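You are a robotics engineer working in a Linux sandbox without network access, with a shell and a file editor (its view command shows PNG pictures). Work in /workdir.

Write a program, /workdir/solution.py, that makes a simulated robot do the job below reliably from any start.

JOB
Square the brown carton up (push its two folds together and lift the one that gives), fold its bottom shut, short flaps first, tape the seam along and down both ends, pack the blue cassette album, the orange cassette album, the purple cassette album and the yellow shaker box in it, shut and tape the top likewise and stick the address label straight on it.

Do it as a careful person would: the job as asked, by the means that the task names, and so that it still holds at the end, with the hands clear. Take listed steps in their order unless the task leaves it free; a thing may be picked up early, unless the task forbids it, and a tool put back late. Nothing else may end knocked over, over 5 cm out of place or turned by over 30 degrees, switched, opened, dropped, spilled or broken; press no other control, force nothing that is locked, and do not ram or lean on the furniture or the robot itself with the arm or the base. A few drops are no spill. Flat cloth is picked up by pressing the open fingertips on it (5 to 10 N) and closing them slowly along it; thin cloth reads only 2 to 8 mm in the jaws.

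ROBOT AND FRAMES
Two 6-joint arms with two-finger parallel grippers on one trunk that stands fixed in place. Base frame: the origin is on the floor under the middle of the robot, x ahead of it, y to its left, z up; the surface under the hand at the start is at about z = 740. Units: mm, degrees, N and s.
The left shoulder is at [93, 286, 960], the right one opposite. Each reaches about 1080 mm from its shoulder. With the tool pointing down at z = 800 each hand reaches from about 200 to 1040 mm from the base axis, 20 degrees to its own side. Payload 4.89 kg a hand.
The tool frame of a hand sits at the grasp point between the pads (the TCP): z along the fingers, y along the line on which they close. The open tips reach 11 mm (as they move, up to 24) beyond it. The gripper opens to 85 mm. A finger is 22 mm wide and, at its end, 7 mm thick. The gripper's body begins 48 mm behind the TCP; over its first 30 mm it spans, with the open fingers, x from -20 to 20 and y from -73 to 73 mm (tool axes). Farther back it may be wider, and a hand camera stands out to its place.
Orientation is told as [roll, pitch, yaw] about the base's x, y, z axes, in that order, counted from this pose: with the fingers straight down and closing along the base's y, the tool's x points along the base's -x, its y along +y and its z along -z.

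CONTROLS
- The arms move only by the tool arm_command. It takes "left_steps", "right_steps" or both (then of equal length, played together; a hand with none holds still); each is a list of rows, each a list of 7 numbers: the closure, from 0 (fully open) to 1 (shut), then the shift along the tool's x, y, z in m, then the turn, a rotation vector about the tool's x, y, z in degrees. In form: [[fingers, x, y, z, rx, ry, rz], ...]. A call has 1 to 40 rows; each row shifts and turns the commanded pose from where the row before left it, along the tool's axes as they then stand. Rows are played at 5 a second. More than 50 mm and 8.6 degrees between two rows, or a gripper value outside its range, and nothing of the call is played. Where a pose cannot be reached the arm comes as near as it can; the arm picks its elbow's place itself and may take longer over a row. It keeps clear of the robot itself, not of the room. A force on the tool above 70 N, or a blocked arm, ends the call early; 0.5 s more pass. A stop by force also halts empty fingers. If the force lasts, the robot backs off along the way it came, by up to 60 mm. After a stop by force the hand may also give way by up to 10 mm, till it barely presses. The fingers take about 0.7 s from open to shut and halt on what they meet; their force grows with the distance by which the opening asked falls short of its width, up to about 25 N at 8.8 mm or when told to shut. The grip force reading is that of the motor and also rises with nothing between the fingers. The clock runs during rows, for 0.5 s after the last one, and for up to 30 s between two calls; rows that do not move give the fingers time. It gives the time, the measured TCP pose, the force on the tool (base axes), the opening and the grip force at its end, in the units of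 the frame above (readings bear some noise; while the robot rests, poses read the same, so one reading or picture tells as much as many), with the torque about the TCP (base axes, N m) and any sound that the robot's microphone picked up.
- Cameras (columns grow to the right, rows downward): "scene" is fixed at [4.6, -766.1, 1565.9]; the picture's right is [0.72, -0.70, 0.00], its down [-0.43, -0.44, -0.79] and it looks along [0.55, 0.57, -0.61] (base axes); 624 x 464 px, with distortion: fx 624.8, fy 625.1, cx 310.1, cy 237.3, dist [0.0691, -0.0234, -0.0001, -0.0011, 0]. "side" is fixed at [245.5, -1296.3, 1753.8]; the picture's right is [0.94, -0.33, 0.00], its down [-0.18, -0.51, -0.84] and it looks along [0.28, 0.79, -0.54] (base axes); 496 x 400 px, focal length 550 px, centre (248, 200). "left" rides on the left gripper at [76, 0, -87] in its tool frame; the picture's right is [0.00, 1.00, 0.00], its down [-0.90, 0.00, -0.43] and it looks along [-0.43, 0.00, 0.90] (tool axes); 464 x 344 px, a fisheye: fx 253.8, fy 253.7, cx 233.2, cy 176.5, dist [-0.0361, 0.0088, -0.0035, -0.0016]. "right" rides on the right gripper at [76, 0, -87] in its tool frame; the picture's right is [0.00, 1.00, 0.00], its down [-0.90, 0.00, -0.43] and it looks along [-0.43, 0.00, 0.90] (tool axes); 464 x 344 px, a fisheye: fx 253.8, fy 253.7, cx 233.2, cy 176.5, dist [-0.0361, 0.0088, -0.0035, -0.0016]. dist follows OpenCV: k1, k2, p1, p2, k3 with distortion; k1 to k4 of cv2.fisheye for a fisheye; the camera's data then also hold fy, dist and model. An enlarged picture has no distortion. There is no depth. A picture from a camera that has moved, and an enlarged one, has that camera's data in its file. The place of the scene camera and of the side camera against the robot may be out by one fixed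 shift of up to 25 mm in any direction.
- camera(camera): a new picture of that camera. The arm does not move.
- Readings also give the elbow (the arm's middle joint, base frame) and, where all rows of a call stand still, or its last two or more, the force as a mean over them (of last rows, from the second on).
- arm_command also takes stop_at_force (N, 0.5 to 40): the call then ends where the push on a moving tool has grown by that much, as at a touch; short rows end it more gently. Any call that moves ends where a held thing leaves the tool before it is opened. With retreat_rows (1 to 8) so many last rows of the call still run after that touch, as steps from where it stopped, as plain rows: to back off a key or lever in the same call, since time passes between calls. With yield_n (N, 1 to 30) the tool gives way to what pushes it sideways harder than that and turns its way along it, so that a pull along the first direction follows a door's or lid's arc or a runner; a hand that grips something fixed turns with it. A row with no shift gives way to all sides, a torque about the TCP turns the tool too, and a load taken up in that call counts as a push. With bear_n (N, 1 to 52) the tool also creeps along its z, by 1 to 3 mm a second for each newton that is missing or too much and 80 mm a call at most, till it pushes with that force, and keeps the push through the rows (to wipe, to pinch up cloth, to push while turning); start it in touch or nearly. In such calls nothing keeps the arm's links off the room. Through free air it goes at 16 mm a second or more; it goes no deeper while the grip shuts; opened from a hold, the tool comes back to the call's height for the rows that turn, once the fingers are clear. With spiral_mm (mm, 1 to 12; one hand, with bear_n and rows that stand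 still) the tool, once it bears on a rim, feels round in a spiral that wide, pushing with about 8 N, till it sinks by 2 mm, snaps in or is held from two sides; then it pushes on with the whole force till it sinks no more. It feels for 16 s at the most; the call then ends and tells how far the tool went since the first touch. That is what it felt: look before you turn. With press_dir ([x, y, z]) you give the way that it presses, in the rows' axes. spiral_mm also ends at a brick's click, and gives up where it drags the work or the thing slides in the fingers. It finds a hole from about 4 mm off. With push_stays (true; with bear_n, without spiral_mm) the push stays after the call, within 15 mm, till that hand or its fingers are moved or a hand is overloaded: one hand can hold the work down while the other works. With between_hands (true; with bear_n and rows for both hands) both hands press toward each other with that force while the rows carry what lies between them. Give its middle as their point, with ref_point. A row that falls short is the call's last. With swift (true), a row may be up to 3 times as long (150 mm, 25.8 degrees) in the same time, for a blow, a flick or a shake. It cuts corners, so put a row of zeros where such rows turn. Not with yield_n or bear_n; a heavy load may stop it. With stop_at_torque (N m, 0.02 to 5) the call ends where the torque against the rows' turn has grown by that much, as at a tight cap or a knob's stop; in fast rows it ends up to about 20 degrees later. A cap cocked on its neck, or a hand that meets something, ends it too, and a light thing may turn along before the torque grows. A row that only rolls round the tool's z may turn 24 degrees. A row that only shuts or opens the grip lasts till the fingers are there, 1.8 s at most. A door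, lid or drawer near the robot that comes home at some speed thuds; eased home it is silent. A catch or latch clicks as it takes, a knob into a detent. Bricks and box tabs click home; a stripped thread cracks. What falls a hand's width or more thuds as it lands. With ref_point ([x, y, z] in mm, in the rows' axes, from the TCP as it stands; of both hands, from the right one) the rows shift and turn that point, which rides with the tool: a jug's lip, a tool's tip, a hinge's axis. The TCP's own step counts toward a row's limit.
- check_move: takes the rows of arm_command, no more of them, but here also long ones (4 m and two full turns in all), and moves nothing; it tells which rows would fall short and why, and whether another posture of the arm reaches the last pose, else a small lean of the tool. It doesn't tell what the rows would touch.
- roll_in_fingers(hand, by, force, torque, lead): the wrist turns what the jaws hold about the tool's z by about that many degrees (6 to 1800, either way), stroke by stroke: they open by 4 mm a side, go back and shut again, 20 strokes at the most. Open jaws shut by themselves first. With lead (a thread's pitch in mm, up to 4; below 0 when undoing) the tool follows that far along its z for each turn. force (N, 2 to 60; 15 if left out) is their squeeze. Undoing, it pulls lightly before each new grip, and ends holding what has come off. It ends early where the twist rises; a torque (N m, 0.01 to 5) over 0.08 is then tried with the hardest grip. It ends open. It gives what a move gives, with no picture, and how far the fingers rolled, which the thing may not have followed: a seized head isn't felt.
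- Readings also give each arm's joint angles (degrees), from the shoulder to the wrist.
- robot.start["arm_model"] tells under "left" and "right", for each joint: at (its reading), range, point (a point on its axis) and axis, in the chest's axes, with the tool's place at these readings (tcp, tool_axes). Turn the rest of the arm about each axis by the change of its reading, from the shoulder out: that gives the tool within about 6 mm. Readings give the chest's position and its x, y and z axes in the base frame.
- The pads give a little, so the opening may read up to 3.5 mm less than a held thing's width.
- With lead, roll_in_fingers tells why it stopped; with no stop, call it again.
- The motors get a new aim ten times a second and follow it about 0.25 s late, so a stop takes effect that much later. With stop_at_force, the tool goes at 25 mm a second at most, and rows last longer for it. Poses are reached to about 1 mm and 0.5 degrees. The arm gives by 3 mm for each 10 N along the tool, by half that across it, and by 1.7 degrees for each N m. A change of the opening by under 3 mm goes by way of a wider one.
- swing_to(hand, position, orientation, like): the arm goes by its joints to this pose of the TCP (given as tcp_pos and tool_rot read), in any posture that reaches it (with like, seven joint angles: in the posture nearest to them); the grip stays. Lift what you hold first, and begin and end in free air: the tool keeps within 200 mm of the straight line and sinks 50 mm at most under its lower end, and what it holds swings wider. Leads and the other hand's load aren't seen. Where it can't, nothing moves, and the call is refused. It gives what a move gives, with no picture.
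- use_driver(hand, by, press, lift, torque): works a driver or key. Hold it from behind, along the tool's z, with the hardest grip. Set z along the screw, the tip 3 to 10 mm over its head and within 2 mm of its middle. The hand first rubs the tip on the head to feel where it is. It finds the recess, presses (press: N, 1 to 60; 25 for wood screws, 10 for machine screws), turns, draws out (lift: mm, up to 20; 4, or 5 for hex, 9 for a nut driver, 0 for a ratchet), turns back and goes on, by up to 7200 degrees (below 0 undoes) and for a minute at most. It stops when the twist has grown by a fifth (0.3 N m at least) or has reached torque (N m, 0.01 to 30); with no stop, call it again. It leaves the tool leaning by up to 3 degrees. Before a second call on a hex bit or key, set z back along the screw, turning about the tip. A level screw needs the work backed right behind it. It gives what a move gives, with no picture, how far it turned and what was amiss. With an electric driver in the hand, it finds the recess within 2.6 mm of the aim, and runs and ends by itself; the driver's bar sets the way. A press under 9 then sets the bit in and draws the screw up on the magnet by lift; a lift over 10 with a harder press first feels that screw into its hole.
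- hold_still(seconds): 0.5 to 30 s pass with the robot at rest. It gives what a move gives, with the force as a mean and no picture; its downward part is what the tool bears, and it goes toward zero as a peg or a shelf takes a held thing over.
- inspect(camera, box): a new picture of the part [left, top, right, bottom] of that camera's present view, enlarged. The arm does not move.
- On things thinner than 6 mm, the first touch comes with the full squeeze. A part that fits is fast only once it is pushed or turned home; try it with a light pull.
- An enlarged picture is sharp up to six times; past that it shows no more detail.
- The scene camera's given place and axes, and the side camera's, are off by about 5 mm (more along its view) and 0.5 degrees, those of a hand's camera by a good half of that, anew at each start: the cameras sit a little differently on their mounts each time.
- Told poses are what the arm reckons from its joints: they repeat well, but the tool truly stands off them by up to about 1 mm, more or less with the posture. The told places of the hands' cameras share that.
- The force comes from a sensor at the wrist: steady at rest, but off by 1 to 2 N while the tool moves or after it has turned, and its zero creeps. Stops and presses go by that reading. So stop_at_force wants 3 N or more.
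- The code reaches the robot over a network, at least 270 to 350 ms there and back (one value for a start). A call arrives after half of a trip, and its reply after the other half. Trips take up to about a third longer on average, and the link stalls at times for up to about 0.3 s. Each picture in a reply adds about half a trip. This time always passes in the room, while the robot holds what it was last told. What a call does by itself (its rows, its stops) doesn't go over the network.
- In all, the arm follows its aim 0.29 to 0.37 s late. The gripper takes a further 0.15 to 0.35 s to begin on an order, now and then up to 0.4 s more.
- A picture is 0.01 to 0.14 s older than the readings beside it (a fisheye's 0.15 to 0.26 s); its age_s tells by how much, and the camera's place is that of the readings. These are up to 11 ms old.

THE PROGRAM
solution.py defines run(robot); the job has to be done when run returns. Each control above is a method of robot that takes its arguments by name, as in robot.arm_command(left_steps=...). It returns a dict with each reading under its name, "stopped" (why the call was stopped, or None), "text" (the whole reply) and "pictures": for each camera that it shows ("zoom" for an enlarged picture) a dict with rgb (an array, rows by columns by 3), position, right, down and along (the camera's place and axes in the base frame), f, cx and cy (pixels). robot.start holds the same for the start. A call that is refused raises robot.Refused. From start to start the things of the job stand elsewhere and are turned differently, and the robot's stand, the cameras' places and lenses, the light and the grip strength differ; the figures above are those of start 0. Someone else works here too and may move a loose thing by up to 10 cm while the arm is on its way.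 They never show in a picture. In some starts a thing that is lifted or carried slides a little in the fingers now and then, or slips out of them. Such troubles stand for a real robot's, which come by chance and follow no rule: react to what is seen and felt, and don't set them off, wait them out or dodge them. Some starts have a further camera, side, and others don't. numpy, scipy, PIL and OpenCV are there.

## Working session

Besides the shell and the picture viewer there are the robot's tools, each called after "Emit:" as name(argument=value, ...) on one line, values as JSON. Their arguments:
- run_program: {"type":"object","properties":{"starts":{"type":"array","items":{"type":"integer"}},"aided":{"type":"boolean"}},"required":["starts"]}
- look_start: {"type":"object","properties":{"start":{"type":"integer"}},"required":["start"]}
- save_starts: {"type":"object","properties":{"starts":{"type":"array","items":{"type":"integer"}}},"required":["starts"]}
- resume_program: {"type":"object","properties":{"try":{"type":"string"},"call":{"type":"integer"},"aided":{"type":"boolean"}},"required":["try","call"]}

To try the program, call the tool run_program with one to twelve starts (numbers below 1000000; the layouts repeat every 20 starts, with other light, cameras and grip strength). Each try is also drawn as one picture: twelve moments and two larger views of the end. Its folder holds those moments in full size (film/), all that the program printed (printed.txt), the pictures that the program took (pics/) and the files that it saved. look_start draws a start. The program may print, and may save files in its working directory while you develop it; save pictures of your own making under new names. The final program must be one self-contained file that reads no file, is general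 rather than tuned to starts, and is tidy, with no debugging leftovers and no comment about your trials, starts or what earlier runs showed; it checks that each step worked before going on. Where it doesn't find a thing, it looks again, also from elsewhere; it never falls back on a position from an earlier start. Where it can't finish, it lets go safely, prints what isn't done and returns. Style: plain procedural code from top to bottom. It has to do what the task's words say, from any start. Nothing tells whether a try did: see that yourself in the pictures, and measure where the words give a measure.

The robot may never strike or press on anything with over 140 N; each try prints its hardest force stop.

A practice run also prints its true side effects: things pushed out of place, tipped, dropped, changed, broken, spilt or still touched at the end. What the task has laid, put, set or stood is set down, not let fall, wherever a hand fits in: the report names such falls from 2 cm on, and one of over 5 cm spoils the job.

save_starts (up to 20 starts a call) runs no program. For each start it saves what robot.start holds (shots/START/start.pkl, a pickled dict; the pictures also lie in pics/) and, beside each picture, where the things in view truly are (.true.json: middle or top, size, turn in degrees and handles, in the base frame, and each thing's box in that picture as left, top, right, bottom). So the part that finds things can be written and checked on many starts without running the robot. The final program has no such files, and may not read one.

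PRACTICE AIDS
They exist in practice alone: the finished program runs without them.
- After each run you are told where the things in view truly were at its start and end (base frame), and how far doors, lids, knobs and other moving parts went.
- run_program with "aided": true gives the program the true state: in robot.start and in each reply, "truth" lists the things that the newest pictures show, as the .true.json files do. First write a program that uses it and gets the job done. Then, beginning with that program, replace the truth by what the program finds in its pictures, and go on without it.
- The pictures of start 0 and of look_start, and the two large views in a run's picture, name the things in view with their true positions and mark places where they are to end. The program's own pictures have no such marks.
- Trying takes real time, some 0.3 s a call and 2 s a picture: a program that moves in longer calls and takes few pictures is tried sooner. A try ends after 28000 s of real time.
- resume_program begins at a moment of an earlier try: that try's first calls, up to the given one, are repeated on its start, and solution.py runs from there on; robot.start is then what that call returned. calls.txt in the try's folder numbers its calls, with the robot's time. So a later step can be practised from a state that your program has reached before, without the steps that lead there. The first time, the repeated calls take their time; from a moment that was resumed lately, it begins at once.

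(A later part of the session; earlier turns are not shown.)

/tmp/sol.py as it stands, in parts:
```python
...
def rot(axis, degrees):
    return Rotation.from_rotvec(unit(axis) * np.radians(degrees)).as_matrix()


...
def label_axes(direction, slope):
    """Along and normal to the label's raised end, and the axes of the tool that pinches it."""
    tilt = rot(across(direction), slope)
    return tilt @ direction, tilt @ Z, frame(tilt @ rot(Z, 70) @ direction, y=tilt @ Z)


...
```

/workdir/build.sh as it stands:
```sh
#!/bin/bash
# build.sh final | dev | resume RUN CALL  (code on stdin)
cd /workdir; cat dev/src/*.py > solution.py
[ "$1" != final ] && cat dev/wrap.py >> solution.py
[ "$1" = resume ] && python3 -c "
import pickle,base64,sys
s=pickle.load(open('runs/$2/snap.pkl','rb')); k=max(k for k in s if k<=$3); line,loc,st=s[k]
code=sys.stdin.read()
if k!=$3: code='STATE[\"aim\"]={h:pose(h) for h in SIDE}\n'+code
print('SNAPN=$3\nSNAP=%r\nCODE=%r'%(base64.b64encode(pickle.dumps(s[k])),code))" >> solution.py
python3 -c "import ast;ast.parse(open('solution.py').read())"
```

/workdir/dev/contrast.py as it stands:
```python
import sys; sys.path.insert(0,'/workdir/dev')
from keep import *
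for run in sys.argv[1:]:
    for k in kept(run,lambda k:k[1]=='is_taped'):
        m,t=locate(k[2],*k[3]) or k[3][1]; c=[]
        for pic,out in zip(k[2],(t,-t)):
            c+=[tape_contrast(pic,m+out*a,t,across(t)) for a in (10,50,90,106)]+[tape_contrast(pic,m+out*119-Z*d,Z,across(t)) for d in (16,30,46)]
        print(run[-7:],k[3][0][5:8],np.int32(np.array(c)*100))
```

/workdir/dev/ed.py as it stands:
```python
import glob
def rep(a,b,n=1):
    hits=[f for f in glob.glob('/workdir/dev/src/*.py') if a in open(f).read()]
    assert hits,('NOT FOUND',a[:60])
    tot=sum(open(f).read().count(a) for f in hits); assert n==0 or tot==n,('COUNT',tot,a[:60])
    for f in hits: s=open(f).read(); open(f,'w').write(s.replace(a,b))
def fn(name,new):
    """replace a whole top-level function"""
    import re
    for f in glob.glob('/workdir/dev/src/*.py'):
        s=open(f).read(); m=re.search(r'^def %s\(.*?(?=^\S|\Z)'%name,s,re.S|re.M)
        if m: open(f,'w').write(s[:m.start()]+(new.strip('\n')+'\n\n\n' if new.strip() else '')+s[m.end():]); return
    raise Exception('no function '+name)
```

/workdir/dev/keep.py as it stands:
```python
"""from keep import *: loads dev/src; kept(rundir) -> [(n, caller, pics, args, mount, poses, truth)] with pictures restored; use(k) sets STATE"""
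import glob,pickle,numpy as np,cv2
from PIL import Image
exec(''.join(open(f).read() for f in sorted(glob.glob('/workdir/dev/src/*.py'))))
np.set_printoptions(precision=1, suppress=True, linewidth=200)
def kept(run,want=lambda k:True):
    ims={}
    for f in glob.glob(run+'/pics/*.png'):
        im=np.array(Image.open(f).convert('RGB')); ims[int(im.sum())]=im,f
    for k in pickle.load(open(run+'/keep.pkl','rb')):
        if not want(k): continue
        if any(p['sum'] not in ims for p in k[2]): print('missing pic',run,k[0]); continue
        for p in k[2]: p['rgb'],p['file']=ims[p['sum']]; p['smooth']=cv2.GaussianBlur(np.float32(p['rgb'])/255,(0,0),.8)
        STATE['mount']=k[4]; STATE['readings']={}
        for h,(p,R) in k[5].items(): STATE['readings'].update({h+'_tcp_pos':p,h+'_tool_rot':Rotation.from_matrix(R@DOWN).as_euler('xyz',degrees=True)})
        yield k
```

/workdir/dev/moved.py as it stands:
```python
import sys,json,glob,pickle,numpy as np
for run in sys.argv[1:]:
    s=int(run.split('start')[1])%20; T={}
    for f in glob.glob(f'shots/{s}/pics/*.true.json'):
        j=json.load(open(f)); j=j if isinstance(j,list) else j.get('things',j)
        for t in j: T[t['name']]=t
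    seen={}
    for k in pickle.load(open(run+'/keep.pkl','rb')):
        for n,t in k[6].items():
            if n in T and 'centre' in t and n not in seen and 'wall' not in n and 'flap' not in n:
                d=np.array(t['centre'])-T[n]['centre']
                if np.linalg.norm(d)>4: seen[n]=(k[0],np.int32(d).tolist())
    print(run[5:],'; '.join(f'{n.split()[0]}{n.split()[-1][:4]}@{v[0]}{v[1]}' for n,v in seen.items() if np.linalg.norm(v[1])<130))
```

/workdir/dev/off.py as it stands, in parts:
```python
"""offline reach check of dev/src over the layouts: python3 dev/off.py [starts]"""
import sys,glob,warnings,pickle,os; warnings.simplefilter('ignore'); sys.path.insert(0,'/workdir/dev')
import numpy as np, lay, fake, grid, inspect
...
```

```bash
cd /workdir; python3 - <<'E'
import sys; sys.path.insert(0,'/workdir/dev')
from ed import *
rep('tilt @ rot(Z, 70) @ direction','tilt @ rot(Z, 74) @ direction')
E
OMP_NUM_THREADS=1 timeout 570 python3 dev/off.py | grep -B1 '^ ' | grep -v '^--' | cut -c1-100; ./build.sh dev
```

```text
1 c[481. -78.] -105.0 slide (array([30.,  3.]), 0) spot [550.   0.] t777 n242
    stick_label:1217 right jump -31 [-26.  13.   0. 140. 166.  14.  59.]
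3 c[675.  49.] -92.0 slide (array([-81.,  15.]), 2) spot [630.  50.] t785 n242
    stick_label:1217 right jump -33 [-18.  16.   0. 131. 151.  14.  52.]
4 c[623.  -8.] -94.0 slide (array([48., 27.]), 0) spot [630.  10.] t776 n242
    stick_label:1217 right jump -32 [-20.  19.   0. 132. 168.  14.  64.]
5 c[612.  53.] -100.0 slide (array([0., 3.]), -2) spot [630.  50.] t772 n242
    stick_label:1217 right jump -33 [-19.  15.   0. 130. 146.  14.  48.]
7 c[700. 147.] -75.0 slide None spot [630.  90.] t764 n236
    pick_item:1111 left hits leaflet -18 box
    take:243 left hits leaflet -18 box
    stick_label:1217 right jump -32 [-14.  18.   0. 129. 155.  14.  56.]
8 c[474.  95.] -86.0 slide (array([-12.,  30.]), 6) spot [550.  70.] t777 n242
    turn_over:1077 left hits leaflet 3 w3
    stick_label:1217 right jump -42 [-13.  20.   0. 135. 180.  16.  73.]
    stick_label:1219 right hits feeder -5 w1
9 c[564.  77.] -88.0 slide (array([ 0., -6.]), 0) spot [559.7  60. ] t778 n242
    stick_label:1217 right jump -33 [-20.  16.   0. 137. 168.  14.  62.]
10 c[634. 112.] -89.0 slide (array([ 9., 18.]), -2) spot [630.  90.] t780 n242
    stick_label:1217 right jump -33 [-14.  18.   0. 131. 160.  14.  59.]
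11 c[519.  51.] -90.0 slide (array([-27.,  18.]), 2) spot [555.  60.] t776 n242
    stick_label:1217 right jump -32 [-18.  13.   0. 134. 149.  14.  49.]
13 c[515.  83.] -90.0 slide None spot [550.  70.] t759 n236
    stick_label:1217 right jump -32 [-17.  17.   0. 137. 173.  15.  67.]
    stick_label:1219 right hits feeder -2 fore
15 c[590.  56.] -105.0 slide None spot [599.6  40. ] t759 n236
    stick_label:1217 right jump -32 [-22.  13.   0. 133. 146.  14.  47.]
16 c[604.  77.] -77.0 slide (array([0., 6.]), 0) spot [596.2  80. ] t780 n242
    stick_label:1217 right jump -35 [-17.  16.   0. 132. 156.  15.  56.]
17 c[519. 101.] -90.0 slide None spot [555.  70.] t759 n236
    stick_label:1217 right jump -30 [-17.  13.   0. 133. 144.  13.  46.]
19 c[492. 116.] -71.0 slide (array([18.,  0.]), -4) spot [550.  70.] t781 n242
    stick_label:1217 right jump -31 [-17.  13.   0. 133. 147.  13.  48.]
    stick_label:1222 right hits feeder -2 w1
```

```bash
cd /workdir; python3 - <<'E'
import sys; sys.path.insert(0,'/workdir/dev')
from ed import *
rep('tilt @ rot(Z, 74) @ direction','tilt @ rot(Z, 70) @ direction')
E
./build.sh dev
```

```text
(no output)
```

Emit:
run_program(starts=[1,5,6,8,10,12,14,15,16,17,18], aided=true)

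```text
start 1: the program ran to its end; ended at 918 s after 353 calls; force stops 0; side effects: none; picture: runs/046_start1/film.png
truly, at the start (base frame, mm): brown carton middle [501.0, -4.0, 742.0], turned -105.0 degrees; blue cassette album middle [499.0, 251.0, 780.0], turned -78.0 degrees; brown carton inside top [460.0, 7.0, 821.0], turned -105.0 degrees; orange cassette album middle [571.0, 269.0, 780.0], turned -76.0 degrees; purple cassette album middle [642.0, 287.0, 780.0], turned -74.0 degrees; yellow shaker box middle [426.0, 222.0, 778.0], turned -72.0 degrees; address label middle [420.0, -386.0, 819.0], turned -93.0 degrees; brown carton back top flap middle [544.0, -177.0, 751.0], turned to 0.0 degrees (shut 90.0, open 0.0); brown carton back wall middle [460.0, -153.0, 751.0], turned to 178.0 degrees (shut 90.0, open 0.0); brown carton right top flap middle [531.0, -212.0, 744.0], turned to -0.0 degrees (shut 90.0, open 0.0); brown carton front top flap middle [585.0, -27.0, 742.0], turned to 0.0 degrees (shut 90.0, open 0.0); brown carton right wall middle [450.0, -190.0, 744.0], turned to 2.0 degrees (shut 90.0, open 0.0); brown carton left top flap middle [591.0, 10.0, 748.0], turned to 0.0 degrees (shut 90.0, open 0.0); brown carton left wall middle [511.0, 32.0, 748.0], turned to 2.0 degrees (shut 90.0, open 0.0); brown carton back bottom flap middle [375.0, -130.0, 751.0], turned to 0.0 degrees (shut 90.0, open 0.0); carton leaflet middle [814.0, -132.0, 873.0], turned -96.0 degrees
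truly, at the end (base frame, mm): brown carton middle [516.0, -69.0, 790.0], turned 151.0 degrees; blue cassette album middle [623.0, -50.0, 783.0], turned -119.0 degrees; brown carton inside top [553.0, 1.0, 748.0], turned 151.0 degrees; orange cassette album middle [475.0, 32.0, 783.0], turned -118.0 degrees; purple cassette album middle [531.0, 2.0, 781.0], turned -118.0 degrees; yellow shaker box middle [582.0, -13.0, 780.0], turned -28.0 degrees; address label middle [538.0, -31.0, 840.0], turned -118.0 degrees; label feeder middle [446.0, -388.0, 781.0], turned -93.0 degrees; red tape gun middle [488.0, -528.0, 773.0], turned -5.0 degrees; packing tray middle [501.0, -463.0, 744.0], turned -93.0 degrees; order tray middle [538.0, 261.0, 746.0], turned -76.0 degrees; red patch plug middle [738.0, 429.0, 751.0], turned -90.0 degrees; red patch plug middle [738.0, 469.0, 751.0], turned -90.0 degrees; green patch plug middle [738.0, 511.0, 751.0], turned -90.0 degrees; green patch plug middle [738.0, 551.0, 751.0], turned -90.0 degrees; brown carton front top flap middle [534.0, -34.0, 838.0], turned to 89.8 degrees (shut 90.0, open 0.0)
truly, parts that move: brown carton back top flap turns from 90 (shut) to 0 (open) degrees: 0 at the start, -1.4 to 90.4 on the way, 89.7 at the end; brown carton back wall turns from 90 (shut) to 0 (open) degrees: 178 at the start, 59.3 to 178 on the way, 90.3 at the end; brown carton right top flap turns from 90 (shut) to 0 (open) degrees: -0 at the start, -0 to 91.8 on the way, 89.7 at the end; brown carton front top flap turns from 90 (shut) to 0 (open) degrees: 0 at the start, -1.7 to 90.3 on the way, 89.8 at the end; brown carton right wall turns from 90 (shut) to 0 (open) degrees: 2 at the start, 2 to 120.7 on the way, 89.7 at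 the end; brown carton left top flap turns from 90 (shut) to 0 (open) degrees: 0 at the start, -1.6 to 91.3 on the way, 89.7 at the end; brown carton left wall turns from 90 (shut) to 0 (open) degrees: 2 at the start, 2 to 120.7 on the way, 89.7 at the end; brown carton back bottom flap turns from 90 (shut) to 0 (open) degrees: 0 at the start, 0 to 90.3 on the way, 90 at the end
calls 353 clock 917.6

start 5: the program ran to its end; ended at 866 s after 336 calls; force stops 0; side effects: none; picture: runs/046_start5/film.png
truly, at the start (base frame, mm): brown carton middle [625.0, 129.0, 742.0], turned -100.0 degrees; blue cassette album middle [619.0, 421.0, 780.0], turned 14.0 degrees; brown carton inside top [584.0, 136.0, 821.0], turned -100.0 degrees; orange cassette album middle [599.0, 492.0, 780.0], turned 16.0 degrees; purple cassette album middle [579.0, 563.0, 780.0], turned 18.0 degrees; yellow shaker box middle [651.0, 349.0, 778.0], turned 20.0 degrees; address label middle [552.0, -242.0, 819.0], turned -89.0 degrees; order tray middle [608.0, 460.0, 746.0], turned 16.0 degrees; brown carton back wall middle [600.0, -24.0, 751.0], turned to 178.0 degrees (shut 90.0, open 0.0); brown carton back bottom flap middle [513.0, -9.0, 751.0], turned to 0.0 degrees (shut 90.0, open 0.0); brown carton right bottom flap middle [511.0, -47.0, 744.0], turned to -0.0 degrees (shut 90.0, open 0.0); label feeder middle [578.0, -242.0, 781.0], turned -89.0 degrees; brown carton back top flap middle [686.0, -39.0, 751.0], turned to 0.0 degrees (shut 90.0, open 0.0); brown carton right top flap middle [676.0, -75.0, 744.0], turned to -0.0 degrees (shut 90.0, open 0.0); brown carton left bottom flap middle [549.0, 180.0, 748.0], turned to 0.0 degrees (shut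 90.0, open 0.0); brown carton front bottom flap middle [539.0, 143.0, 742.0], turned to 0.0 degrees (shut 90.0, open 0.0)
truly, at the end (base frame, mm): brown carton middle [595.0, -19.0, 790.0], turned 152.0 degrees; blue cassette album middle [700.0, 4.0, 783.0], turned 62.0 degrees; brown carton inside top [632.0, 51.0, 748.0], turned 152.0 degrees; orange cassette album middle [548.0, 84.0, 783.0], turned 62.0 degrees; purple cassette album middle [605.0, 55.0, 781.0], turned 64.0 degrees; yellow shaker box middle [655.0, 39.0, 780.0], turned 64.0 degrees; address label middle [611.0, 22.0, 840.0], turned -116.0 degrees; red tape gun middle [624.0, -381.0, 773.0], turned 0.0 degrees; label feeder middle [578.0, -242.0, 781.0], turned -89.0 degrees; order tray middle [608.0, 460.0, 746.0], turned 16.0 degrees; packing tray middle [638.0, -313.0, 744.0], turned -89.0 degrees; brown carton right top flap middle [561.0, 90.0, 834.0], turned to 89.7 degrees (shut 90.0, open 0.0); brown carton back top flap middle [645.0, 89.0, 838.0], turned to 89.8 degrees (shut 90.0, open 0.0); brown carton right wall middle [526.0, 107.0, 790.0], turned to 87.5 degrees (shut 90.0, open 0.0); brown carton back wall middle [663.0, 124.0, 790.0], turned to 92.5 degrees (shut 90.0, open 0.0)
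truly, parts that move: brown carton back wall turns from 90 (shut) to 0 (open) degrees: 178 at the start, 59.6 to 178 on the way, 92.5 at the end; brown carton back bottom flap turns from 90 (shut) to 0 (open) degrees: 0 at the start, -1 to 90 on the way, 90 at the end; brown carton right bottom flap turns from 90 (shut) to 0 (open) degrees: -0 at the start, -1.7 to 89.9 on the way, 89.7 at the end; brown carton back top flap turns from 90 (shut) to 0 (open) degrees: 0 at the start, -0.6 to 90.3 on the way, 89.8 at the end; brown carton right top flap turns from 90 (shut) to 0 (open) degrees: -0 at the start, -1.5 to 90.5 on the way, 89.7 at the end; brown carton left bottom flap turns from 90 (shut) to 0 (open) degrees: 0 at the start, 0 to 89.9 on the way, 89.7 at the end; brown carton front bottom flap turns from 90 (shut) to 0 (open) degrees: 0 at the start, -7.2 to 90.2 on the way, 90 at the end; brown carton left wall turns from 90 (shut) to 0 (open) degrees: 2 at the start, 2 to 120.4 on the way, 87.5 at the end
calls 336 clock 866.1

start 6: the program ran to its end; ended at 807 s after 313 calls; force stops 0; side effects: none; picture: runs/046_start6/film.png
truly, at the start (base frame, mm): brown carton middle [620.0, 26.0, 742.0], turned -82.0 degrees; blue cassette album middle [678.0, 311.0, 780.0], turned 106.0 degrees; brown carton inside top [578.0, 19.0, 821.0], turned -82.0 degrees; orange cassette album middle [608.0, 289.0, 780.0], turned 108.0 degrees; purple cassette album middle [537.0, 266.0, 780.0], turned 110.0 degrees; yellow shaker box middle [750.0, 344.0, 778.0], turned 112.0 degrees; address label middle [572.0, -324.0, 819.0], turned -88.0 degrees; order tray middle [640.0, 299.0, 746.0], turned 108.0 degrees; label feeder middle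 [598.0, -323.0, 781.0], turned -88.0 degrees; brown carton back bottom flap middle [556.0, -140.0, 751.0], turned to 0.0 degrees (shut 90.0, open 0.0); brown carton back wall middle [642.0, -128.0, 751.0], turned to 178.0 degrees (shut 90.0, open 0.0); brown carton back top flap middle [729.0, -115.0, 751.0], turned to 0.0 degrees (shut 90.0, open 0.0); brown carton right top flap middle [730.0, -153.0, 744.0], turned to -0.0 degrees (shut 90.0, open 0.0); brown carton left wall middle [614.0, 63.0, 748.0], turned to 2.0 degrees (shut 90.0, open 0.0); brown carton left bottom flap middle [531.0, 51.0, 748.0], turned to 0.0 degrees (shut 90.0, open 0.0); brown carton left top flap middle [697.0, 75.0, 748.0], turned to 0.0 degrees (shut 90.0, open 0.0)
truly, at the end (base frame, mm): brown carton middle [594.0, -69.0, 790.0], turned 152.0 degrees; blue cassette album middle [700.0, -48.0, 783.0], turned 62.0 degrees; brown carton inside top [631.0, 1.0, 748.0], turned 152.0 degrees; orange cassette album middle [549.0, 32.0, 783.0], turned 63.0 degrees; purple cassette album middle [604.0, 3.0, 782.0], turned 62.0 degrees; yellow shaker box middle [750.0, 344.0, 778.0], turned 112.0 degrees; address label middle [572.0, -324.0, 819.0], turned -88.0 degrees; label feeder middle [598.0, -323.0, 781.0], turned -88.0 degrees; red tape gun middle [650.0, -459.0, 773.0], turned 2.0 degrees; packing tray middle [659.0, -392.0, 744.0], turned -88.0 degrees; order tray middle [640.0, 299.0, 746.0], turned 108.0 degrees; brown carton front top flap middle [594.0, -70.0, 877.0], turned to 0.1 degrees (shut 90.0, open 0.0); brown carton right top flap middle [526.0, 56.0, 874.0], turned to -1.0 degrees (shut 90.0, open 0.0); brown carton back top flap middle [666.0, 73.0, 878.0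], turned to -0.7 degrees (shut 90.0, open 0.0)
truly, parts that move: brown carton back bottom flap turns from 90 (shut) to 0 (open) degrees: 0 at the start, -0.8 to 90.3 on the way, 89.8 at the end; brown carton back wall turns from 90 (shut) to 0 (open) degrees: 178 at the start, 59.6 to 178 on the way, 91.3 at the end; brown carton back top flap turns from 90 (shut) to 0 (open) degrees: 0 at the start, -0.7 to 2.5 on the way, -0.7 at the end; brown carton right top flap turns from 90 (shut) to 0 (open) degrees: -0 at the start, -1 to -0 on the way, -1 at the end; brown carton left wall turns from 90 (shut) to 0 (open) degrees: 2 at the start, 2 to 120.4 on the way, 88.7 at the end; brown carton left bottom flap turns from 90 (shut) to 0 (open) degrees: 0 at the start, -1.1 to 90.4 on the way, 89.7 at the end; brown carton left top flap turns from 90 (shut) to 0 (open) degrees: 0 at the start, -0.8 to 0 on the way, -0.8 at the end; brown carton front top flap turns from 90 (shut) to 0 (open) degrees: 0 at the start, 0 to 3 on the way, 0.1 at the end
FAIL after call 310 ['do_job:1260', 'pack:1155', 'pick_item:1107', 'find:519']
Stopped: the purple album was not found. Not done: pack the four things, fold the top shut, tape the top, stick the label on.
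calls 313 clock 806.7

start 8: the program ran to its end; ended at 354 s after 139 calls; force stops 0; side effects: none; picture: runs/046_start8/film.png
truly, at the start (base frame, mm): brown carton middle [469.0, 172.0, 742.0], turned -86.0 degrees; blue cassette album middle [559.0, 432.0, 780.0], turned 64.0 degrees; brown carton inside top [427.0, 169.0, 821.0], turned -86.0 degrees; orange cassette album middle [491.0, 462.0, 780.0], turned 66.0 degrees; purple cassette album middle [423.0, 492.0, 780.0], turned 68.0 degrees; yellow shaker box middle [634.0, 410.0, 778.0], turned 70.0 degrees; address label middle [407.0, -173.0, 819.0], turned -90.0 degrees; brown carton back top flap middle [568.0, 25.0, 751.0], turned to 0.0 degrees (shut 90.0, open 0.0); brown carton back wall middle [481.0, 18.0, 751.0], turned to 178.0 degrees (shut 90.0, open 0.0); brown carton right top flap middle [567.0, -13.0, 744.0], turned to -0.0 degrees (shut 90.0, open 0.0); brown carton right wall middle [483.0, -20.0, 744.0], turned to 2.0 degrees (shut 90.0, open 0.0); carton leaflet middle [810.0, 68.0, 873.0], turned -85.0 degrees; brown carton front top flap middle [556.0, 179.0, 742.0], turned to 0.0 degrees (shut 90.0, open 0.0); brown carton back bottom flap middle [393.0, 11.0, 751.0], turned to 0.0 degrees (shut 90.0, open 0.0); brown carton left top flap middle [549.0, 216.0, 748.0], turned to 0.0 degrees (shut 90.0, open 0.0); brown carton left wall middle [466.0, 210.0, 748.0], turned to 2.0 degrees (shut 90.0, open 0.0)
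truly, at the end (base frame, mm): brown carton middle [509.0, 1.0, 866.0], turned -27.0 degrees; blue cassette album middle [559.0, 432.0, 780.0], turned 64.0 degrees; brown carton inside top [545.0, 72.0, 909.0], turned -27.0 degrees; orange cassette album middle [491.0, 462.0, 780.0], turned 66.0 degrees; purple cassette album middle [423.0, 492.0, 780.0], turned 68.0 degrees; yellow shaker box middle [634.0, 410.0, 778.0], turned 70.0 degrees; address label middle [407.0, -173.0, 819.0], turned -90.0 degrees; red tape gun middle [484.0, -309.0, 773.0], turned 0.0 degrees; packing tray middle [493.0, -244.0, 744.0], turned -90.0 degrees; label feeder middle [433.0, -173.0, 781.0], turned -90.0 degrees; purple patch plug middle [738.0, -429.0, 751.0], turned -90.0 degrees; brown carton front top flap middle [509.0, 2.0, 779.0], turned to 0.7 degrees (shut 90.0, open 0.0); purple patch plug middle [738.0, -470.0, 751.0], turned -90.0 degrees; brown carton back bottom flap middle [568.0, 105.0, 915.0], turned to 90.0 degrees (shut 90.0, open 0.0); brown carton left bottom flap middle [478.0, 105.0, 911.0], turned to 89.7 degrees (shut 90.0, open 0.0); brown carton back wall middle [586.0, 140.0, 866.0], turned to 91.9 degrees (shut 90.0, open 0.0)
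truly, parts that move: brown carton back top flap turns from 90 (shut) to 0 (open) degrees: 0 at the start, 0 to 2.8 on the way, 2.5 at the end; brown carton back wall turns from 90 (shut) to 0 (open) degrees: 178 at the start, 59.4 to 178 on the way, 91.9 at the end; brown carton right top flap turns from 90 (shut) to 0 (open) degrees: -0 at the start, -0 to -0 on the way, -0 at the end; brown carton right wall turns from 90 (shut) to 0 (open) degrees: 2 at the start, 2 to 120.6 on the way, 88.1 at the end; brown carton front top flap turns from 90 (shut) to 0 (open) degrees: 0 at the start, 0 to 3 on the way, 0.7 at the end; brown carton back bottom flap turns from 90 (shut) to 0 (open) degrees: 0 at the start, -0.2 to 90.1 on the way, 90 at the end; brown carton left top flap turns from 90 (shut) to 0 (open) degrees: 0 at the start, 0 to 0 on the way, 0 at the end; brown carton left wall turns from 90 (shut) to 0 (open) degrees: 2 at the start, 2 to 120.6 on the way, 88.1 at the end
FAIL after call 136 ['do_job:1257', 'tape:1026', 'put_gun_back:912', 'move:182']
Stopped: an arm fell short of its aim. Not done: tape the bottom, pack the four things, fold the top shut, tape the top, stick the label on.
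The hands could not be taken clear: an arm fell short of its aim.
calls 139 clock 353.4

start 10: the program ran to its end; ended at 940 s after 380 calls; force stops 0; side effects: none; picture: runs/046_start10/film.png
truly, at the start (base frame, mm): brown carton middle [633.0, 189.0, 742.0], turned -89.0 degrees; blue cassette album middle [646.0, 544.0, 780.0], turned 142.0 degrees; brown carton inside top [591.0, 188.0, 821.0], turned -89.0 degrees; orange cassette album middle [603.0, 483.0, 780.0], turned 144.0 degrees; purple cassette album middle [560.0, 423.0, 780.0], turned 146.0 degrees; yellow shaker box middle [684.0, 613.0, 778.0], turned 148.0 degrees; address label middle [576.0, -169.0, 819.0], turned -90.0 degrees; brown carton back bottom flap middle [548.0, 32.0, 751.0], turned to 0.0 degrees (shut 90.0, open 0.0); brown carton back wall middle [636.0, 34.0, 751.0], turned to 178.0 degrees (shut 90.0, open 0.0); label feeder middle [602.0, -169.0, 781.0], turned -90.0 degrees; brown carton back top flap middle [724.0, 35.0, 751.0], turned to 0.0 degrees (shut 90.0, open 0.0); brown carton front bottom flap middle [546.0, 187.0, 742.0], turned to 0.0 degrees (shut 90.0, open 0.0); brown carton left bottom flap middle [549.0, 225.0, 748.0], turned to 0.0 degrees (shut 90.0, open 0.0); brown carton left wall middle [633.0, 226.0, 748.0], turned to 2.0 degrees (shut 90.0, open 0.0); brown carton front top flap middle [721.0, 190.0, 742.0], turned to 0.0 degrees (shut 90.0, open 0.0); order tray middle [623.0, 511.0, 746.0], turned 144.0 degrees
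truly, at the end (base frame, mm): brown carton middle [597.0, 20.0, 790.0], turned 152.0 degrees; blue cassette album middle [701.0, 41.0, 783.0], turned 62.0 degrees; brown carton inside top [634.0, 90.0, 748.0], turned 152.0 degrees; orange cassette album middle [551.0, 123.0, 783.0], turned 63.0 degrees; purple cassette album middle [608.0, 94.0, 781.0], turned 64.0 degrees; yellow shaker box middle [659.0, 79.0, 780.0], turned 154.0 degrees; address label middle [714.0, -123.0, 747.0], turned 17.0 degrees; red tape gun middle [651.0, -300.0, 773.0], turned 4.0 degrees; brown carton right top flap middle [564.0, 129.0, 834.0], turned to 89.7 degrees (shut 90.0, open 0.0); order tray middle [623.0, 511.0, 746.0], turned 144.0 degrees; brown carton back top flap middle [648.0, 128.0, 838.0], turned to 89.8 degrees (shut 90.0, open 0.0); brown carton right wall middle [528.0, 146.0, 790.0], turned to 87.7 degrees (shut 90.0, open 0.0); label feeder middle [602.0, -169.0, 781.0], turned -90.0 degrees; packing tray middle [662.0, -240.0, 744.0], turned -90.0 degrees; brown carton back wall middle [666.0, 163.0, 790.0], turned to 92.3 degrees (shut 90.0, open 0.0); brown carton front top flap middle [616.0, 55.0, 838.0], turned to 89.9 degrees (shut 90.0, open 0.0)
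truly, parts that move: brown carton back bottom flap turns from 90 (shut) to 0 (open) degrees: 0 at the start, -0.9 to 90 on the way, 90 at the end; brown carton back wall turns from 90 (shut) to 0 (open) degrees: 178 at the start, 59.7 to 178 on the way, 92.3 at the end; brown carton back top flap turns from 90 (shut) to 0 (open) degrees: 0 at the start, -1.9 to 90.3 on the way, 89.8 at the end; brown carton front bottom flap turns from 90 (shut) to 0 (open) degrees: 0 at the start, -7.2 to 90 on the way, 90 at the end; brown carton left bottom flap turns from 90 (shut) to 0 (open) degrees: 0 at the start, -0.1 to 89.7 on the way, 89.7 at the end; brown carton left wall turns from 90 (shut) to 0 (open) degrees: 2 at the start, 2 to 120.3 on the way, 87.7 at the end; brown carton front top flap turns from 90 (shut) to 0 (open) degrees: 0 at the start, 0 to 90.3 on the way, 89.9 at the end; brown carton left top flap turns from 90 (shut) to 0 (open) degrees: 0 at the start, -0.6 to 90.4 on the way, 89.7 at the end
FAIL after call 377 ['do_job:1266', 'label:1238', 'find_carton:533', 'find:519']
Stopped: the stuck label was not found. Not done: stick the label on.
calls 380 clock 939.9

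start 12: the program ran to its end; ended at 539 s after 218 calls; force stops 0; side effects: none; picture: runs/046_start12/film.png
truly, at the start (base frame, mm): blue cassette album middle [600.0, 306.0, 780.0], turned -89.0 degrees; brown carton inside top [573.0, 25.0, 821.0], turned -99.0 degrees; orange cassette album middle [674.0, 310.0, 780.0], turned -87.0 degrees; purple cassette album middle [748.0, 314.0, 780.0], turned -85.0 degrees; yellow shaker box middle [523.0, 292.0, 778.0], turned -83.0 degrees; address label middle [507.0, -328.0, 819.0], turned -92.0 degrees; order tray middle [640.0, 308.0, 746.0], turned -87.0 degrees; brown carton back bottom flap middle [503.0, -120.0, 751.0], turned to 0.0 degrees (shut 90.0, open 0.0); brown carton back wall middle [589.0, -134.0, 751.0], turned to 178.0 degrees (shut 90.0, open 0.0); brown carton right bottom flap middle [501.0, -158.0, 744.0], turned to -0.0 degrees (shut 90.0, open 0.0); brown carton right wall middle [583.0, -172.0, 744.0], turned to 2.0 degrees (shut 90.0, open 0.0); label feeder middle [533.0, -328.0, 781.0], turned -92.0 degrees; brown carton back top flap middle [676.0, -148.0, 751.0], turned to 0.0 degrees (shut 90.0, open 0.0); brown carton right top flap middle [666.0, -185.0, 744.0], turned to -0.0 degrees (shut 90.0, open 0.0); brown carton left bottom flap middle [538.0, 69.0, 748.0], turned to 0.0 degrees (shut 90.0, open 0.0); brown carton front bottom flap middle [528.0, 33.0, 742.0], turned to 0.0 degrees (shut 90.0, open 0.0)
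truly, at the end (base frame, mm): brown carton middle [584.0, -66.0, 790.0], turned 153.0 degrees; blue cassette album middle [686.0, -39.0, 783.0], turned -117.0 degrees; brown carton inside top [620.0, 4.0, 748.0], turned 153.0 degrees; orange cassette album middle [674.0, 310.0, 780.0], turned -87.0 degrees; purple cassette album middle [748.0, 314.0, 780.0], turned -85.0 degrees; yellow shaker box middle [523.0, 292.0, 778.0], turned -83.0 degrees; address label middle [507.0, -328.0, 819.0], turned -92.0 degrees; label feeder middle [533.0, -328.0, 781.0], turned -92.0 degrees; red tape gun middle [577.0, -468.0, 773.0], turned -2.0 degrees; packing tray middle [590.0, -402.0, 744.0], turned -92.0 degrees; order tray middle [640.0, 308.0, 746.0], turned -87.0 degrees; brown carton front top flap middle [584.0, -66.0, 877.0], turned to 0.8 degrees (shut 90.0, open 0.0); brown carton right top flap middle [513.0, 58.0, 874.0], turned to -0.0 degrees (shut 90.0, open 0.0); brown carton back top flap middle [650.0, 78.0, 878.0], turned to -0.4 degrees (shut 90.0, open 0.0)
truly, parts that move: brown carton back bottom flap turns from 90 (shut) to 0 (open) degrees: 0 at the start, -0.9 to 90.3 on the way, 89.9 at the end; brown carton back wall turns from 90 (shut) to 0 (open) degrees: 178 at the start, 59.5 to 178 on the way, 92.3 at the end; brown carton right bottom flap turns from 90 (shut) to 0 (open) degrees: -0 at the start, -0.2 to 90.1 on the way, 89.7 at the end; brown carton right wall turns from 90 (shut) to 0 (open) degrees: 2 at the start, 2 to 120.5 on the way, 87.7 at the end; brown carton back top flap turns from 90 (shut) to 0 (open) degrees: 0 at the start, -0.4 to 2.2 on the way, -0.4 at the end; brown carton right top flap turns from 90 (shut) to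 0 (open) degrees: -0 at the start, -0 to -0 on the way, -0 at the end; brown carton left bottom flap turns from 90 (shut) to 0 (open) degrees: 0 at the start, -0.8 to 90.5 on the way, 89.7 at the end; brown carton front bottom flap turns from 90 (shut) to 0 (open) degrees: 0 at the start, -6.1 to 90.3 on the way, 89.8 at the end
FAIL after call 215 ['do_job:1260', 'pack:1155', 'pick_item:1107', 'find:519']
Stopped: the blue album was not found. Not done: pack the four things, fold the top shut, tape the top, stick the label on.
calls 218 clock 538.9

start 14: the program ran to its end; ended at 917 s after 353 calls; force stops 0; side effects: none; picture: runs/046_start14/film.png
truly, at the start (base frame, mm): brown carton middle [691.0, 15.0, 742.0], turned -89.0 degrees; blue cassette album middle [710.0, 399.0, 780.0], turned 149.0 degrees; brown carton inside top [648.0, 14.0, 821.0], turned -89.0 degrees; orange cassette album middle [675.0, 334.0, 780.0], turned 151.0 degrees; purple cassette album middle [639.0, 269.0, 780.0], turned 153.0 degrees; yellow shaker box middle [739.0, 472.0, 778.0], turned 155.0 degrees; address label middle [614.0, -344.0, 819.0], turned -90.0 degrees; brown carton back bottom flap middle [606.0, -142.0, 751.0], turned to 0.0 degrees (shut 90.0, open 0.0); brown carton front bottom flap middle [603.0, 13.0, 742.0], turned to 0.0 degrees (shut 90.0, open 0.0); brown carton left bottom flap middle [606.0, 51.0, 748.0], turned to 0.0 degrees (shut 90.0, open 0.0); brown carton right bottom flap middle [611.0, -179.0, 744.0], turned to -0.0 degrees (shut 90.0, open 0.0); brown carton back wall middle [694.0, -140.0, 751.0], turned to 178.0 degrees (shut 90.0, open 0.0); brown carton left wall middle [690.0, 53.0, 748.0],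 turned to 2.0 degrees (shut 90.0, open 0.0); brown carton right wall middle [695.0, -178.0, 744.0], turned to 2.0 degrees (shut 90.0, open 0.0); order tray middle [691.0, 364.0, 746.0], turned 151.0 degrees; brown carton back top flap middle [781.0, -138.0, 751.0], turned to 0.0 degrees (shut 90.0, open 0.0)
truly, at the end (base frame, mm): brown carton middle [595.0, -69.0, 790.0], turned 152.0 degrees; blue cassette album middle [702.0, -46.0, 783.0], turned 62.0 degrees; brown carton inside top [633.0, 1.0, 748.0], turned 152.0 degrees; orange cassette album middle [551.0, 33.0, 783.0], turned 63.0 degrees; purple cassette album middle [608.0, 3.0, 781.0], turned 63.0 degrees; address label middle [615.0, -31.0, 841.0], turned -117.0 degrees; label feeder middle [640.0, -344.0, 781.0], turned -90.0 degrees; red tape gun middle [688.0, -480.0, 773.0], turned 0.0 degrees; order tray middle [691.0, 364.0, 746.0], turned 151.0 degrees; packing tray middle [699.0, -416.0, 744.0], turned -90.0 degrees; brown carton right top flap middle [563.0, 39.0, 834.0], turned to 89.7 degrees (shut 90.0, open 0.0)
truly, parts that move: brown carton back bottom flap turns from 90 (shut) to 0 (open) degrees: 0 at the start, -1 to 90.1 on the way, 90 at the end; brown carton front bottom flap turns from 90 (shut) to 0 (open) degrees: 0 at the start, -7.3 to 90.2 on the way, 90 at the end; brown carton left bottom flap turns from 90 (shut) to 0 (open) degrees: 0 at the start, -0.7 to 90.5 on the way, 89.7 at the end; brown carton right bottom flap turns from 90 (shut) to 0 (open) degrees: -0 at the start, -0 to 90.2 on the way, 89.7 at the end; brown carton back wall turns from 90 (shut) to 0 (open) degrees: 178 at the start, 59 to 178 on the way, 91.3 at the end; brown carton left wall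 turns from 90 (shut) to 0 (open) degrees: 2 at the start, 2 to 121 on the way, 88.7 at the end; brown carton right wall turns from 90 (shut) to 0 (open) degrees: 2 at the start, 2 to 121 on the way, 88.7 at the end; brown carton back top flap turns from 90 (shut) to 0 (open) degrees: 0 at the start, -0.8 to 90.3 on the way, 89.7 at the end
calls 353 clock 916.3

start 15: the program ran to its end; ended at 541 s after 214 calls; force stops 0; side effects: none; picture: runs/046_start15/film.png
truly, at the start (base frame, mm): brown carton middle [610.0, 129.0, 742.0], turned -105.0 degrees; blue cassette album middle [581.0, 367.0, 780.0], turned -95.0 degrees; brown carton inside top [569.0, 141.0, 821.0], turned -105.0 degrees; orange cassette album middle [655.0, 364.0, 780.0], turned -93.0 degrees; purple cassette album middle [729.0, 360.0, 780.0], turned -91.0 degrees; yellow shaker box middle [503.0, 360.0, 778.0], turned -89.0 degrees; address label middle [508.0, -260.0, 819.0], turned -92.0 degrees; brown carton back wall middle [568.0, -20.0, 751.0], turned to 178.0 degrees (shut 90.0, open 0.0); brown carton back top flap middle [653.0, -43.0, 751.0], turned to 0.0 degrees (shut 90.0, open 0.0); brown carton back bottom flap middle [484.0, 4.0, 751.0], turned to 0.0 degrees (shut 90.0, open 0.0); brown carton right bottom flap middle [478.0, -34.0, 744.0], turned to -0.0 degrees (shut 90.0, open 0.0); label feeder middle [534.0, -261.0, 781.0], turned -92.0 degrees; order tray middle [621.0, 365.0, 746.0], turned -93.0 degrees; brown carton front top flap middle [694.0, 106.0, 742.0], turned to 0.0 degrees (shut 90.0, open 0.0); brown carton front bottom flap middle [525.0, 153.0, 742.0], turned to 0.0 degrees (shut 90.0, open 0.0); brown carton left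 wall middle [620.0, 166.0, 748.0], turned to 2.0 degrees (shut 90.0, open 0.0)
truly, at the end (base frame, mm): brown carton middle [582.0, -18.0, 790.0], turned 150.0 degrees; blue cassette album middle [689.0, 1.0, 783.0], turned -120.0 degrees; brown carton inside top [621.0, 51.0, 748.0], turned 150.0 degrees; orange cassette album middle [655.0, 364.0, 780.0], turned -93.0 degrees; purple cassette album middle [729.0, 360.0, 780.0], turned -91.0 degrees; yellow shaker box middle [503.0, 360.0, 778.0], turned -89.0 degrees; address label middle [508.0, -260.0, 819.0], turned -92.0 degrees; red tape gun middle [579.0, -401.0, 773.0], turned -3.0 degrees; label feeder middle [534.0, -261.0, 781.0], turned -92.0 degrees; packing tray middle [590.0, -335.0, 744.0], turned -92.0 degrees; brown carton right top flap middle [519.0, 109.0, 874.0], turned to -0.0 degrees (shut 90.0, open 0.0); order tray middle [621.0, 365.0, 746.0], turned -93.0 degrees; brown carton back top flap middle [659.0, 121.0, 878.0], turned to -0.6 degrees (shut 90.0, open 0.0); brown carton right wall middle [519.0, 109.0, 790.0], turned to 89.2 degrees (shut 90.0, open 0.0); brown carton back wall middle [659.0, 121.0, 790.0], turned to 90.8 degrees (shut 90.0, open 0.0); brown carton front top flap middle [582.0, -18.0, 877.0], turned to 0.8 degrees (shut 90.0, open 0.0)
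truly, parts that move: brown carton back wall turns from 90 (shut) to 0 (open) degrees: 178 at the start, 59.4 to 178 on the way, 90.8 at the end; brown carton back top flap turns from 90 (shut) to 0 (open) degrees: 0 at the start, -0.6 to 2.4 on the way, -0.6 at the end; brown carton back bottom flap turns from 90 (shut) to 0 (open) degrees: 0 at the start, -1.4 to 90.1 on the way, 89.9 at the end; brown carton right bottom flap turns from 90 (shut) to 0 (open) degrees: -0 at the start, -0.1 to 90 on the way, 89.7 at the end; brown carton front top flap turns from 90 (shut) to 0 (open) degrees: 0 at the start, 0 to 3.4 on the way, 0.8 at the end; brown carton front bottom flap turns from 90 (shut) to 0 (open) degrees: 0 at the start, -6.9 to 90.3 on the way, 89.9 at the end; brown carton left wall turns from 90 (shut) to 0 (open) degrees: 2 at the start, 2 to 120.6 on the way, 89.2 at the end; brown carton left bottom flap turns from 90 (shut) to 0 (open) degrees: 0 at the start, -0.1 to 90 on the way, 89.7 at the end
FAIL after call 211 ['do_job:1260', 'pack:1155', 'pick_item:1119']
Stopped: the blue album could not be gripped. Not done: pack the four things, fold the top shut, tape the top, stick the label on.
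calls 214 clock 540.9

start 16: the program ran to its end; ended at 895 s after 338 calls; force stops 0; side effects: none; picture: runs/046_start16/film.png
truly, at the start (base frame, mm): brown carton middle [587.0, 152.0, 742.0], turned -77.0 degrees; blue cassette album middle [567.0, 551.0, 780.0], turned -162.0 degrees; brown carton inside top [546.0, 143.0, 821.0], turned -77.0 degrees; orange cassette album middle [592.0, 482.0, 780.0], turned -160.0 degrees; purple cassette album middle [616.0, 412.0, 780.0], turned -158.0 degrees; yellow shaker box middle [531.0, 621.0, 778.0], turned -156.0 degrees; address label middle [505.0, -219.0, 819.0], turned -88.0 degrees; brown carton back bottom flap middle [535.0, -18.0, 751.0], turned to 0.0 degrees (shut 90.0, open 0.0); brown carton back wall middle [621.0, 1.0, 751.0], turned to 178.0 degrees (shut 90.0, open 0.0); brown carton right bottom flap middle [547.0, -54.0, 744.0], turned to -0.0 degrees (shut 90.0, open 0.0); brown carton right wall middle [629.0, -36.0, 744.0], turned to 2.0 degrees (shut 90.0, open 0.0); brown carton back top flap middle [706.0, 20.0, 751.0], turned to 0.0 degrees (shut 90.0, open 0.0); brown carton front bottom flap middle [501.0, 133.0, 742.0], turned to 0.0 degrees (shut 90.0, open 0.0); brown carton right top flap middle [711.0, -17.0, 744.0], turned to -0.0 degrees (shut 90.0, open 0.0); brown carton left bottom flap middle [497.0, 170.0, 748.0], turned to 0.0 degrees (shut 90.0, open 0.0); brown carton left wall middle [578.0, 189.0, 748.0], turned to 2.0 degrees (shut 90.0, open 0.0)
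truly, at the end (base frame, mm): brown carton middle [567.0, 11.0, 790.0], turned 152.0 degrees; blue cassette album middle [670.0, 33.0, 783.0], turned -119.0 degrees; brown carton inside top [604.0, 82.0, 748.0], turned 152.0 degrees; orange cassette album middle [522.0, 113.0, 783.0], turned -117.0 degrees; purple cassette album middle [578.0, 84.0, 781.0], turned -117.0 degrees; yellow shaker box middle [629.0, 71.0, 780.0], turned -27.0 degrees; address label middle [586.0, 50.0, 840.0], turned -116.0 degrees; red tape gun middle [582.0, -356.0, 773.0], turned 0.0 degrees; label feeder middle [531.0, -218.0, 781.0], turned -88.0 degrees; order tray middle [580.0, 514.0, 746.0], turned -160.0 degrees; packing tray middle [592.0, -288.0, 744.0], turned -88.0 degrees; brown carton right top flap middle [534.0, 120.0, 834.0], turned to 89.7 degrees (shut 90.0, open 0.0); brown carton back top flap middle [619.0, 119.0, 838.0], turned to 89.8 degrees (shut 90.0, open 0.0); brown carton right wall middle [499.0, 137.0, 790.0], turned to 88.3 degrees (shut 90.0, open 0.0); brown carton back wall middle [637.0, 154.0, 790.0], turned to 91.7 degrees (shut 90.0, open 0.0); brown carton front top flap middle [585.0, 46.0, 838.0], turned to 89.8 degrees (shut 90.0, open 0.0)
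truly, parts that move: brown carton back bottom flap turns from 90 (shut) to 0 (open) degrees: 0 at the start, -1.3 to 90.3 on the way, 90 at the end; brown carton back wall turns from 90 (shut) to 0 (open) degrees: 178 at the start, 59.7 to 178 on the way, 91.7 at the end; brown carton right bottom flap turns from 90 (shut) to 0 (open) degrees: -0 at the start, -2.1 to 90 on the way, 89.7 at the end; brown carton right wall turns from 90 (shut) to 0 (open) degrees: 2 at the start, 2 to 120.3 on the way, 88.3 at the end; brown carton back top flap turns from 90 (shut) to 0 (open) degrees: 0 at the start, -1.1 to 90.3 on the way, 89.8 at the end; brown carton front bottom flap turns from 90 (shut) to 0 (open) degrees: 0 at the start, -7.1 to 90.3 on the way, 90 at the end; brown carton right top flap turns from 90 (shut) to 0 (open) degrees: -0 at the start, -0.9 to 92.2 on the way, 89.7 at the end; brown carton left bottom flap turns from 90 (shut) to 0 (open) degrees: 0 at the start, -1.4 to 90 on the way, 89.7 at the end
calls 338 clock 894.7

start 17: the program ran to its end; ended at 896 s after 352 calls; force stops 0; side effects: none; picture: runs/046_start17/film.png
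truly, at the start (base frame, mm): brown carton middle [520.0, 178.0, 742.0], turned -90.0 degrees; blue cassette album middle [608.0, 402.0, 780.0], turned 89.0 degrees; brown carton inside top [477.0, 178.0, 821.0], turned -90.0 degrees; orange cassette album middle [534.0, 402.0, 780.0], turned 91.0 degrees; purple cassette album middle [460.0, 401.0, 780.0], turned 93.0 degrees; yellow shaker box middle [686.0, 413.0, 778.0], turned 95.0 degrees; address label middle [474.0, -188.0, 819.0], turned -90.0 degrees; brown carton back wall middle [520.0, 23.0, 751.0], turned to 178.0 degrees (shut 90.0, open 0.0); brown carton back top flap middle [607.0, 23.0, 751.0], turned to 0.0 degrees (shut 90.0, open 0.0); brown carton right wall middle [520.0, -15.0, 744.0], turned to 2.0 degrees (shut 90.0, open 0.0); brown carton right top flap middle [603.0, -15.0, 744.0], turned to -0.0 degrees (shut 90.0, open 0.0); order tray middle [568.0, 402.0, 746.0], turned 91.0 degrees; brown carton back bottom flap middle [432.0, 23.0, 751.0], turned to 0.0 degrees (shut 90.0, open 0.0); brown carton right bottom flap middle [436.0, -15.0, 744.0], turned to -0.0 degrees (shut 90.0, open 0.0); brown carton front top flap middle [607.0, 178.0, 742.0], turned to 0.0 degrees (shut 90.0, open 0.0); label feeder middle [500.0, -188.0, 781.0], turned -90.0 degrees
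truly, at the end (base frame, mm): brown carton middle [522.0, 0.0, 790.0], turned 152.0 degrees; blue cassette album middle [627.0, 22.0, 783.0], turned 62.0 degrees; brown carton inside top [559.0, 70.0, 748.0], turned 152.0 degrees; orange cassette album middle [477.0, 104.0, 783.0], turned 63.0 degrees; purple cassette album middle [534.0, 73.0, 781.0], turned 63.0 degrees; yellow shaker box middle [584.0, 58.0, 780.0], turned 153.0 degrees; address label middle [541.0, 38.0, 840.0], turned -116.0 degrees; red tape gun middle [543.0, -325.0, 773.0], turned 0.0 degrees; order tray middle [568.0, 402.0, 746.0], turned 91.0 degrees; packing tray middle [559.0, -260.0, 744.0], turned -90.0 degrees; label feeder middle [500.0, -188.0, 781.0], turned -90.0 degrees; brown carton right top flap middle [488.0, 109.0, 834.0], turned to 89.7 degrees (shut 90.0, open 0.0); brown carton back top flap middle [572.0, 109.0, 838.0], turned to 89.8 degrees (shut 90.0, open 0.0); brown carton back wall middle [590.0, 143.0, 790.0], turned to 92.5 degrees (shut 90.0, open 0.0); brown carton right wall middle [453.0, 126.0, 790.0], turned to 87.5 degrees (shut 90.0, open 0.0); purple patch plug middle [788.0, -429.0, 751.0], turned -90.0 degrees
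truly, parts that move: brown carton back wall turns from 90 (shut) to 0 (open) degrees: 178 at the start, 59.4 to 178 on the way, 92.5 at the end; brown carton back top flap turns from 90 (shut) to 0 (open) degrees: 0 at the start, -1.9 to 90.3 on the way, 89.8 at the end; brown carton right wall turns from 90 (shut) to 0 (open) degrees: 2 at the start, 2 to 120.6 on the way, 87.5 at the end; brown carton right top flap turns from 90 (shut) to 0 (open) degrees: -0 at the start, -0 to 91.9 on the way, 89.7 at the end; brown carton back bottom flap turns from 90 (shut) to 0 (open) degrees: 0 at the start, -1.2 to 90.2 on the way, 90 at the end; brown carton right bottom flap turns from 90 (shut) to 0 (open) degrees: -0 at the start, -2.1 to 90.2 on the way, 89.7 at the end; brown carton front top flap turns from 90 (shut) to 0 (open) degrees: 0 at the start, -0.2 to 90.3 on the way, 89.8 at the end; brown carton left top flap turns from 90 (shut) to 0 (open) degrees: 0 at the start, -1.5 to 90.3 on the way, 89.7 at the end
calls 352 clock 895.7

start 18: the program ran to its end; ended at 563 s after 219 calls; force stops 0; side effects: none; picture: runs/046_start18/film.png
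truly, at the start (base frame, mm): brown carton middle [672.0, 102.0, 742.0], turned -84.0 degrees; blue cassette album middle [684.0, 343.0, 780.0], turned -98.0 degrees; brown carton inside top [630.0, 98.0, 821.0], turned -84.0 degrees; orange cassette album middle [758.0, 336.0, 780.0], turned -96.0 degrees; purple cassette album middle [831.0, 329.0, 780.0], turned -94.0 degrees; yellow shaker box middle [606.0, 341.0, 778.0], turned -92.0 degrees; address label middle [603.0, -275.0, 819.0], turned -88.0 degrees; brown carton back bottom flap middle [601.0, -61.0, 751.0], turned to 0.0 degrees (shut 90.0, open 0.0); brown carton right bottom flap middle [609.0, -98.0, 744.0], turned to -0.0 degrees (shut 90.0, open 0.0); label feeder middle [629.0, -274.0, 781.0], turned -88.0 degrees; brown carton back wall middle [688.0, -52.0, 751.0], turned to 178.0 degrees (shut 90.0, open 0.0); brown carton right wall middle [692.0, -90.0, 744.0], turned to 2.0 degrees (shut 90.0, open 0.0); brown carton front bottom flap middle [585.0, 93.0, 742.0], turned to 0.0 degrees (shut 90.0, open 0.0); brown carton back top flap middle [775.0, -43.0, 751.0], turned to 0.0 degrees (shut 90.0, open 0.0); brown carton right top flap middle [775.0, -81.0, 744.0], turned to -0.0 degrees (shut 90.0, open 0.0); brown carton left bottom flap middle [585.0, 131.0, 748.0], turned to 0.0 degrees (shut 90.0, open 0.0)
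truly, at the end (base frame, mm): brown carton middle [590.0, -37.0, 790.0], turned 152.0 degrees; blue cassette album middle [696.0, -15.0, 783.0], turned -118.0 degrees; brown carton inside top [627.0, 33.0, 748.0], turned 152.0 degrees; orange cassette album middle [545.0, 65.0, 783.0], turned -117.0 degrees; purple cassette album middle [601.0, 38.0, 782.0], turned -118.0 degrees; yellow shaker box middle [606.0, 341.0, 778.0], turned -92.0 degrees; address label middle [603.0, -275.0, 819.0], turned -88.0 degrees; label feeder middle [629.0, -274.0, 781.0], turned -88.0 degrees; red tape gun middle [683.0, -411.0, 773.0], turned 1.0 degrees; brown carton right top flap middle [522.0, 88.0, 874.0], turned to -1.4 degrees (shut 90.0, open 0.0); brown carton back top flap middle [662.0, 105.0, 878.0], turned to -1.5 degrees (shut 90.0, open 0.0); packing tray middle [690.0, -344.0, 744.0], turned -88.0 degrees; order tray middle [724.0, 339.0, 746.0], turned -96.0 degrees; brown carton front top flap middle [591.0, -37.0, 877.0], turned to 0.8 degrees (shut 90.0, open 0.0); brown carton right wall middle [523.0, 88.0, 790.0], turned to 88.7 degrees (shut 90.0, open 0.0); brown carton back wall middle [662.0, 105.0, 790.0], turned to 91.3 degrees (shut 90.0, open 0.0)
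truly, parts that move: brown carton back bottom flap turns from 90 (shut) to 0 (open) degrees: 0 at the start, -1.5 to 90.3 on the way, 89.8 at the end; brown carton right bottom flap turns from 90 (shut) to 0 (open) degrees: -0 at the start, -1.3 to 90.7 on the way, 89.7 at the end; brown carton back wall turns from 90 (shut) to 0 (open) degrees: 178 at the start, 59 to 178 on the way, 91.3 at the end; brown carton right wall turns from 90 (shut) to 0 (open) degrees: 2 at the start, 2 to 121 on the way, 88.7 at the end; brown carton front bottom flap turns from 90 (shut) to 0 (open) degrees: 0 at the start, -6.8 to 90.3 on the way, 89.8 at the end; brown carton back top flap turns from 90 (shut) to 0 (open) degrees: 0 at the start, -2.2 to 2 on the way, -1.5 at the end; brown carton right top flap turns from 90 (shut) to 0 (open) degrees: -0 at the start, -2.2 to -0 on the way, -1.4 at the end; brown carton left bottom flap turns from 90 (shut) to 0 (open) degrees: 0 at the start, 0 to 90.6 on the way, 89.7 at the end
FAIL after call 216 ['do_job:1260', 'pack:1155', 'pick_item:1107', 'find:519']
Stopped: the purple album was not found. Not done: pack the four things, fold the top shut, tape the top, stick the label on.
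calls 219 clock 562.8
```

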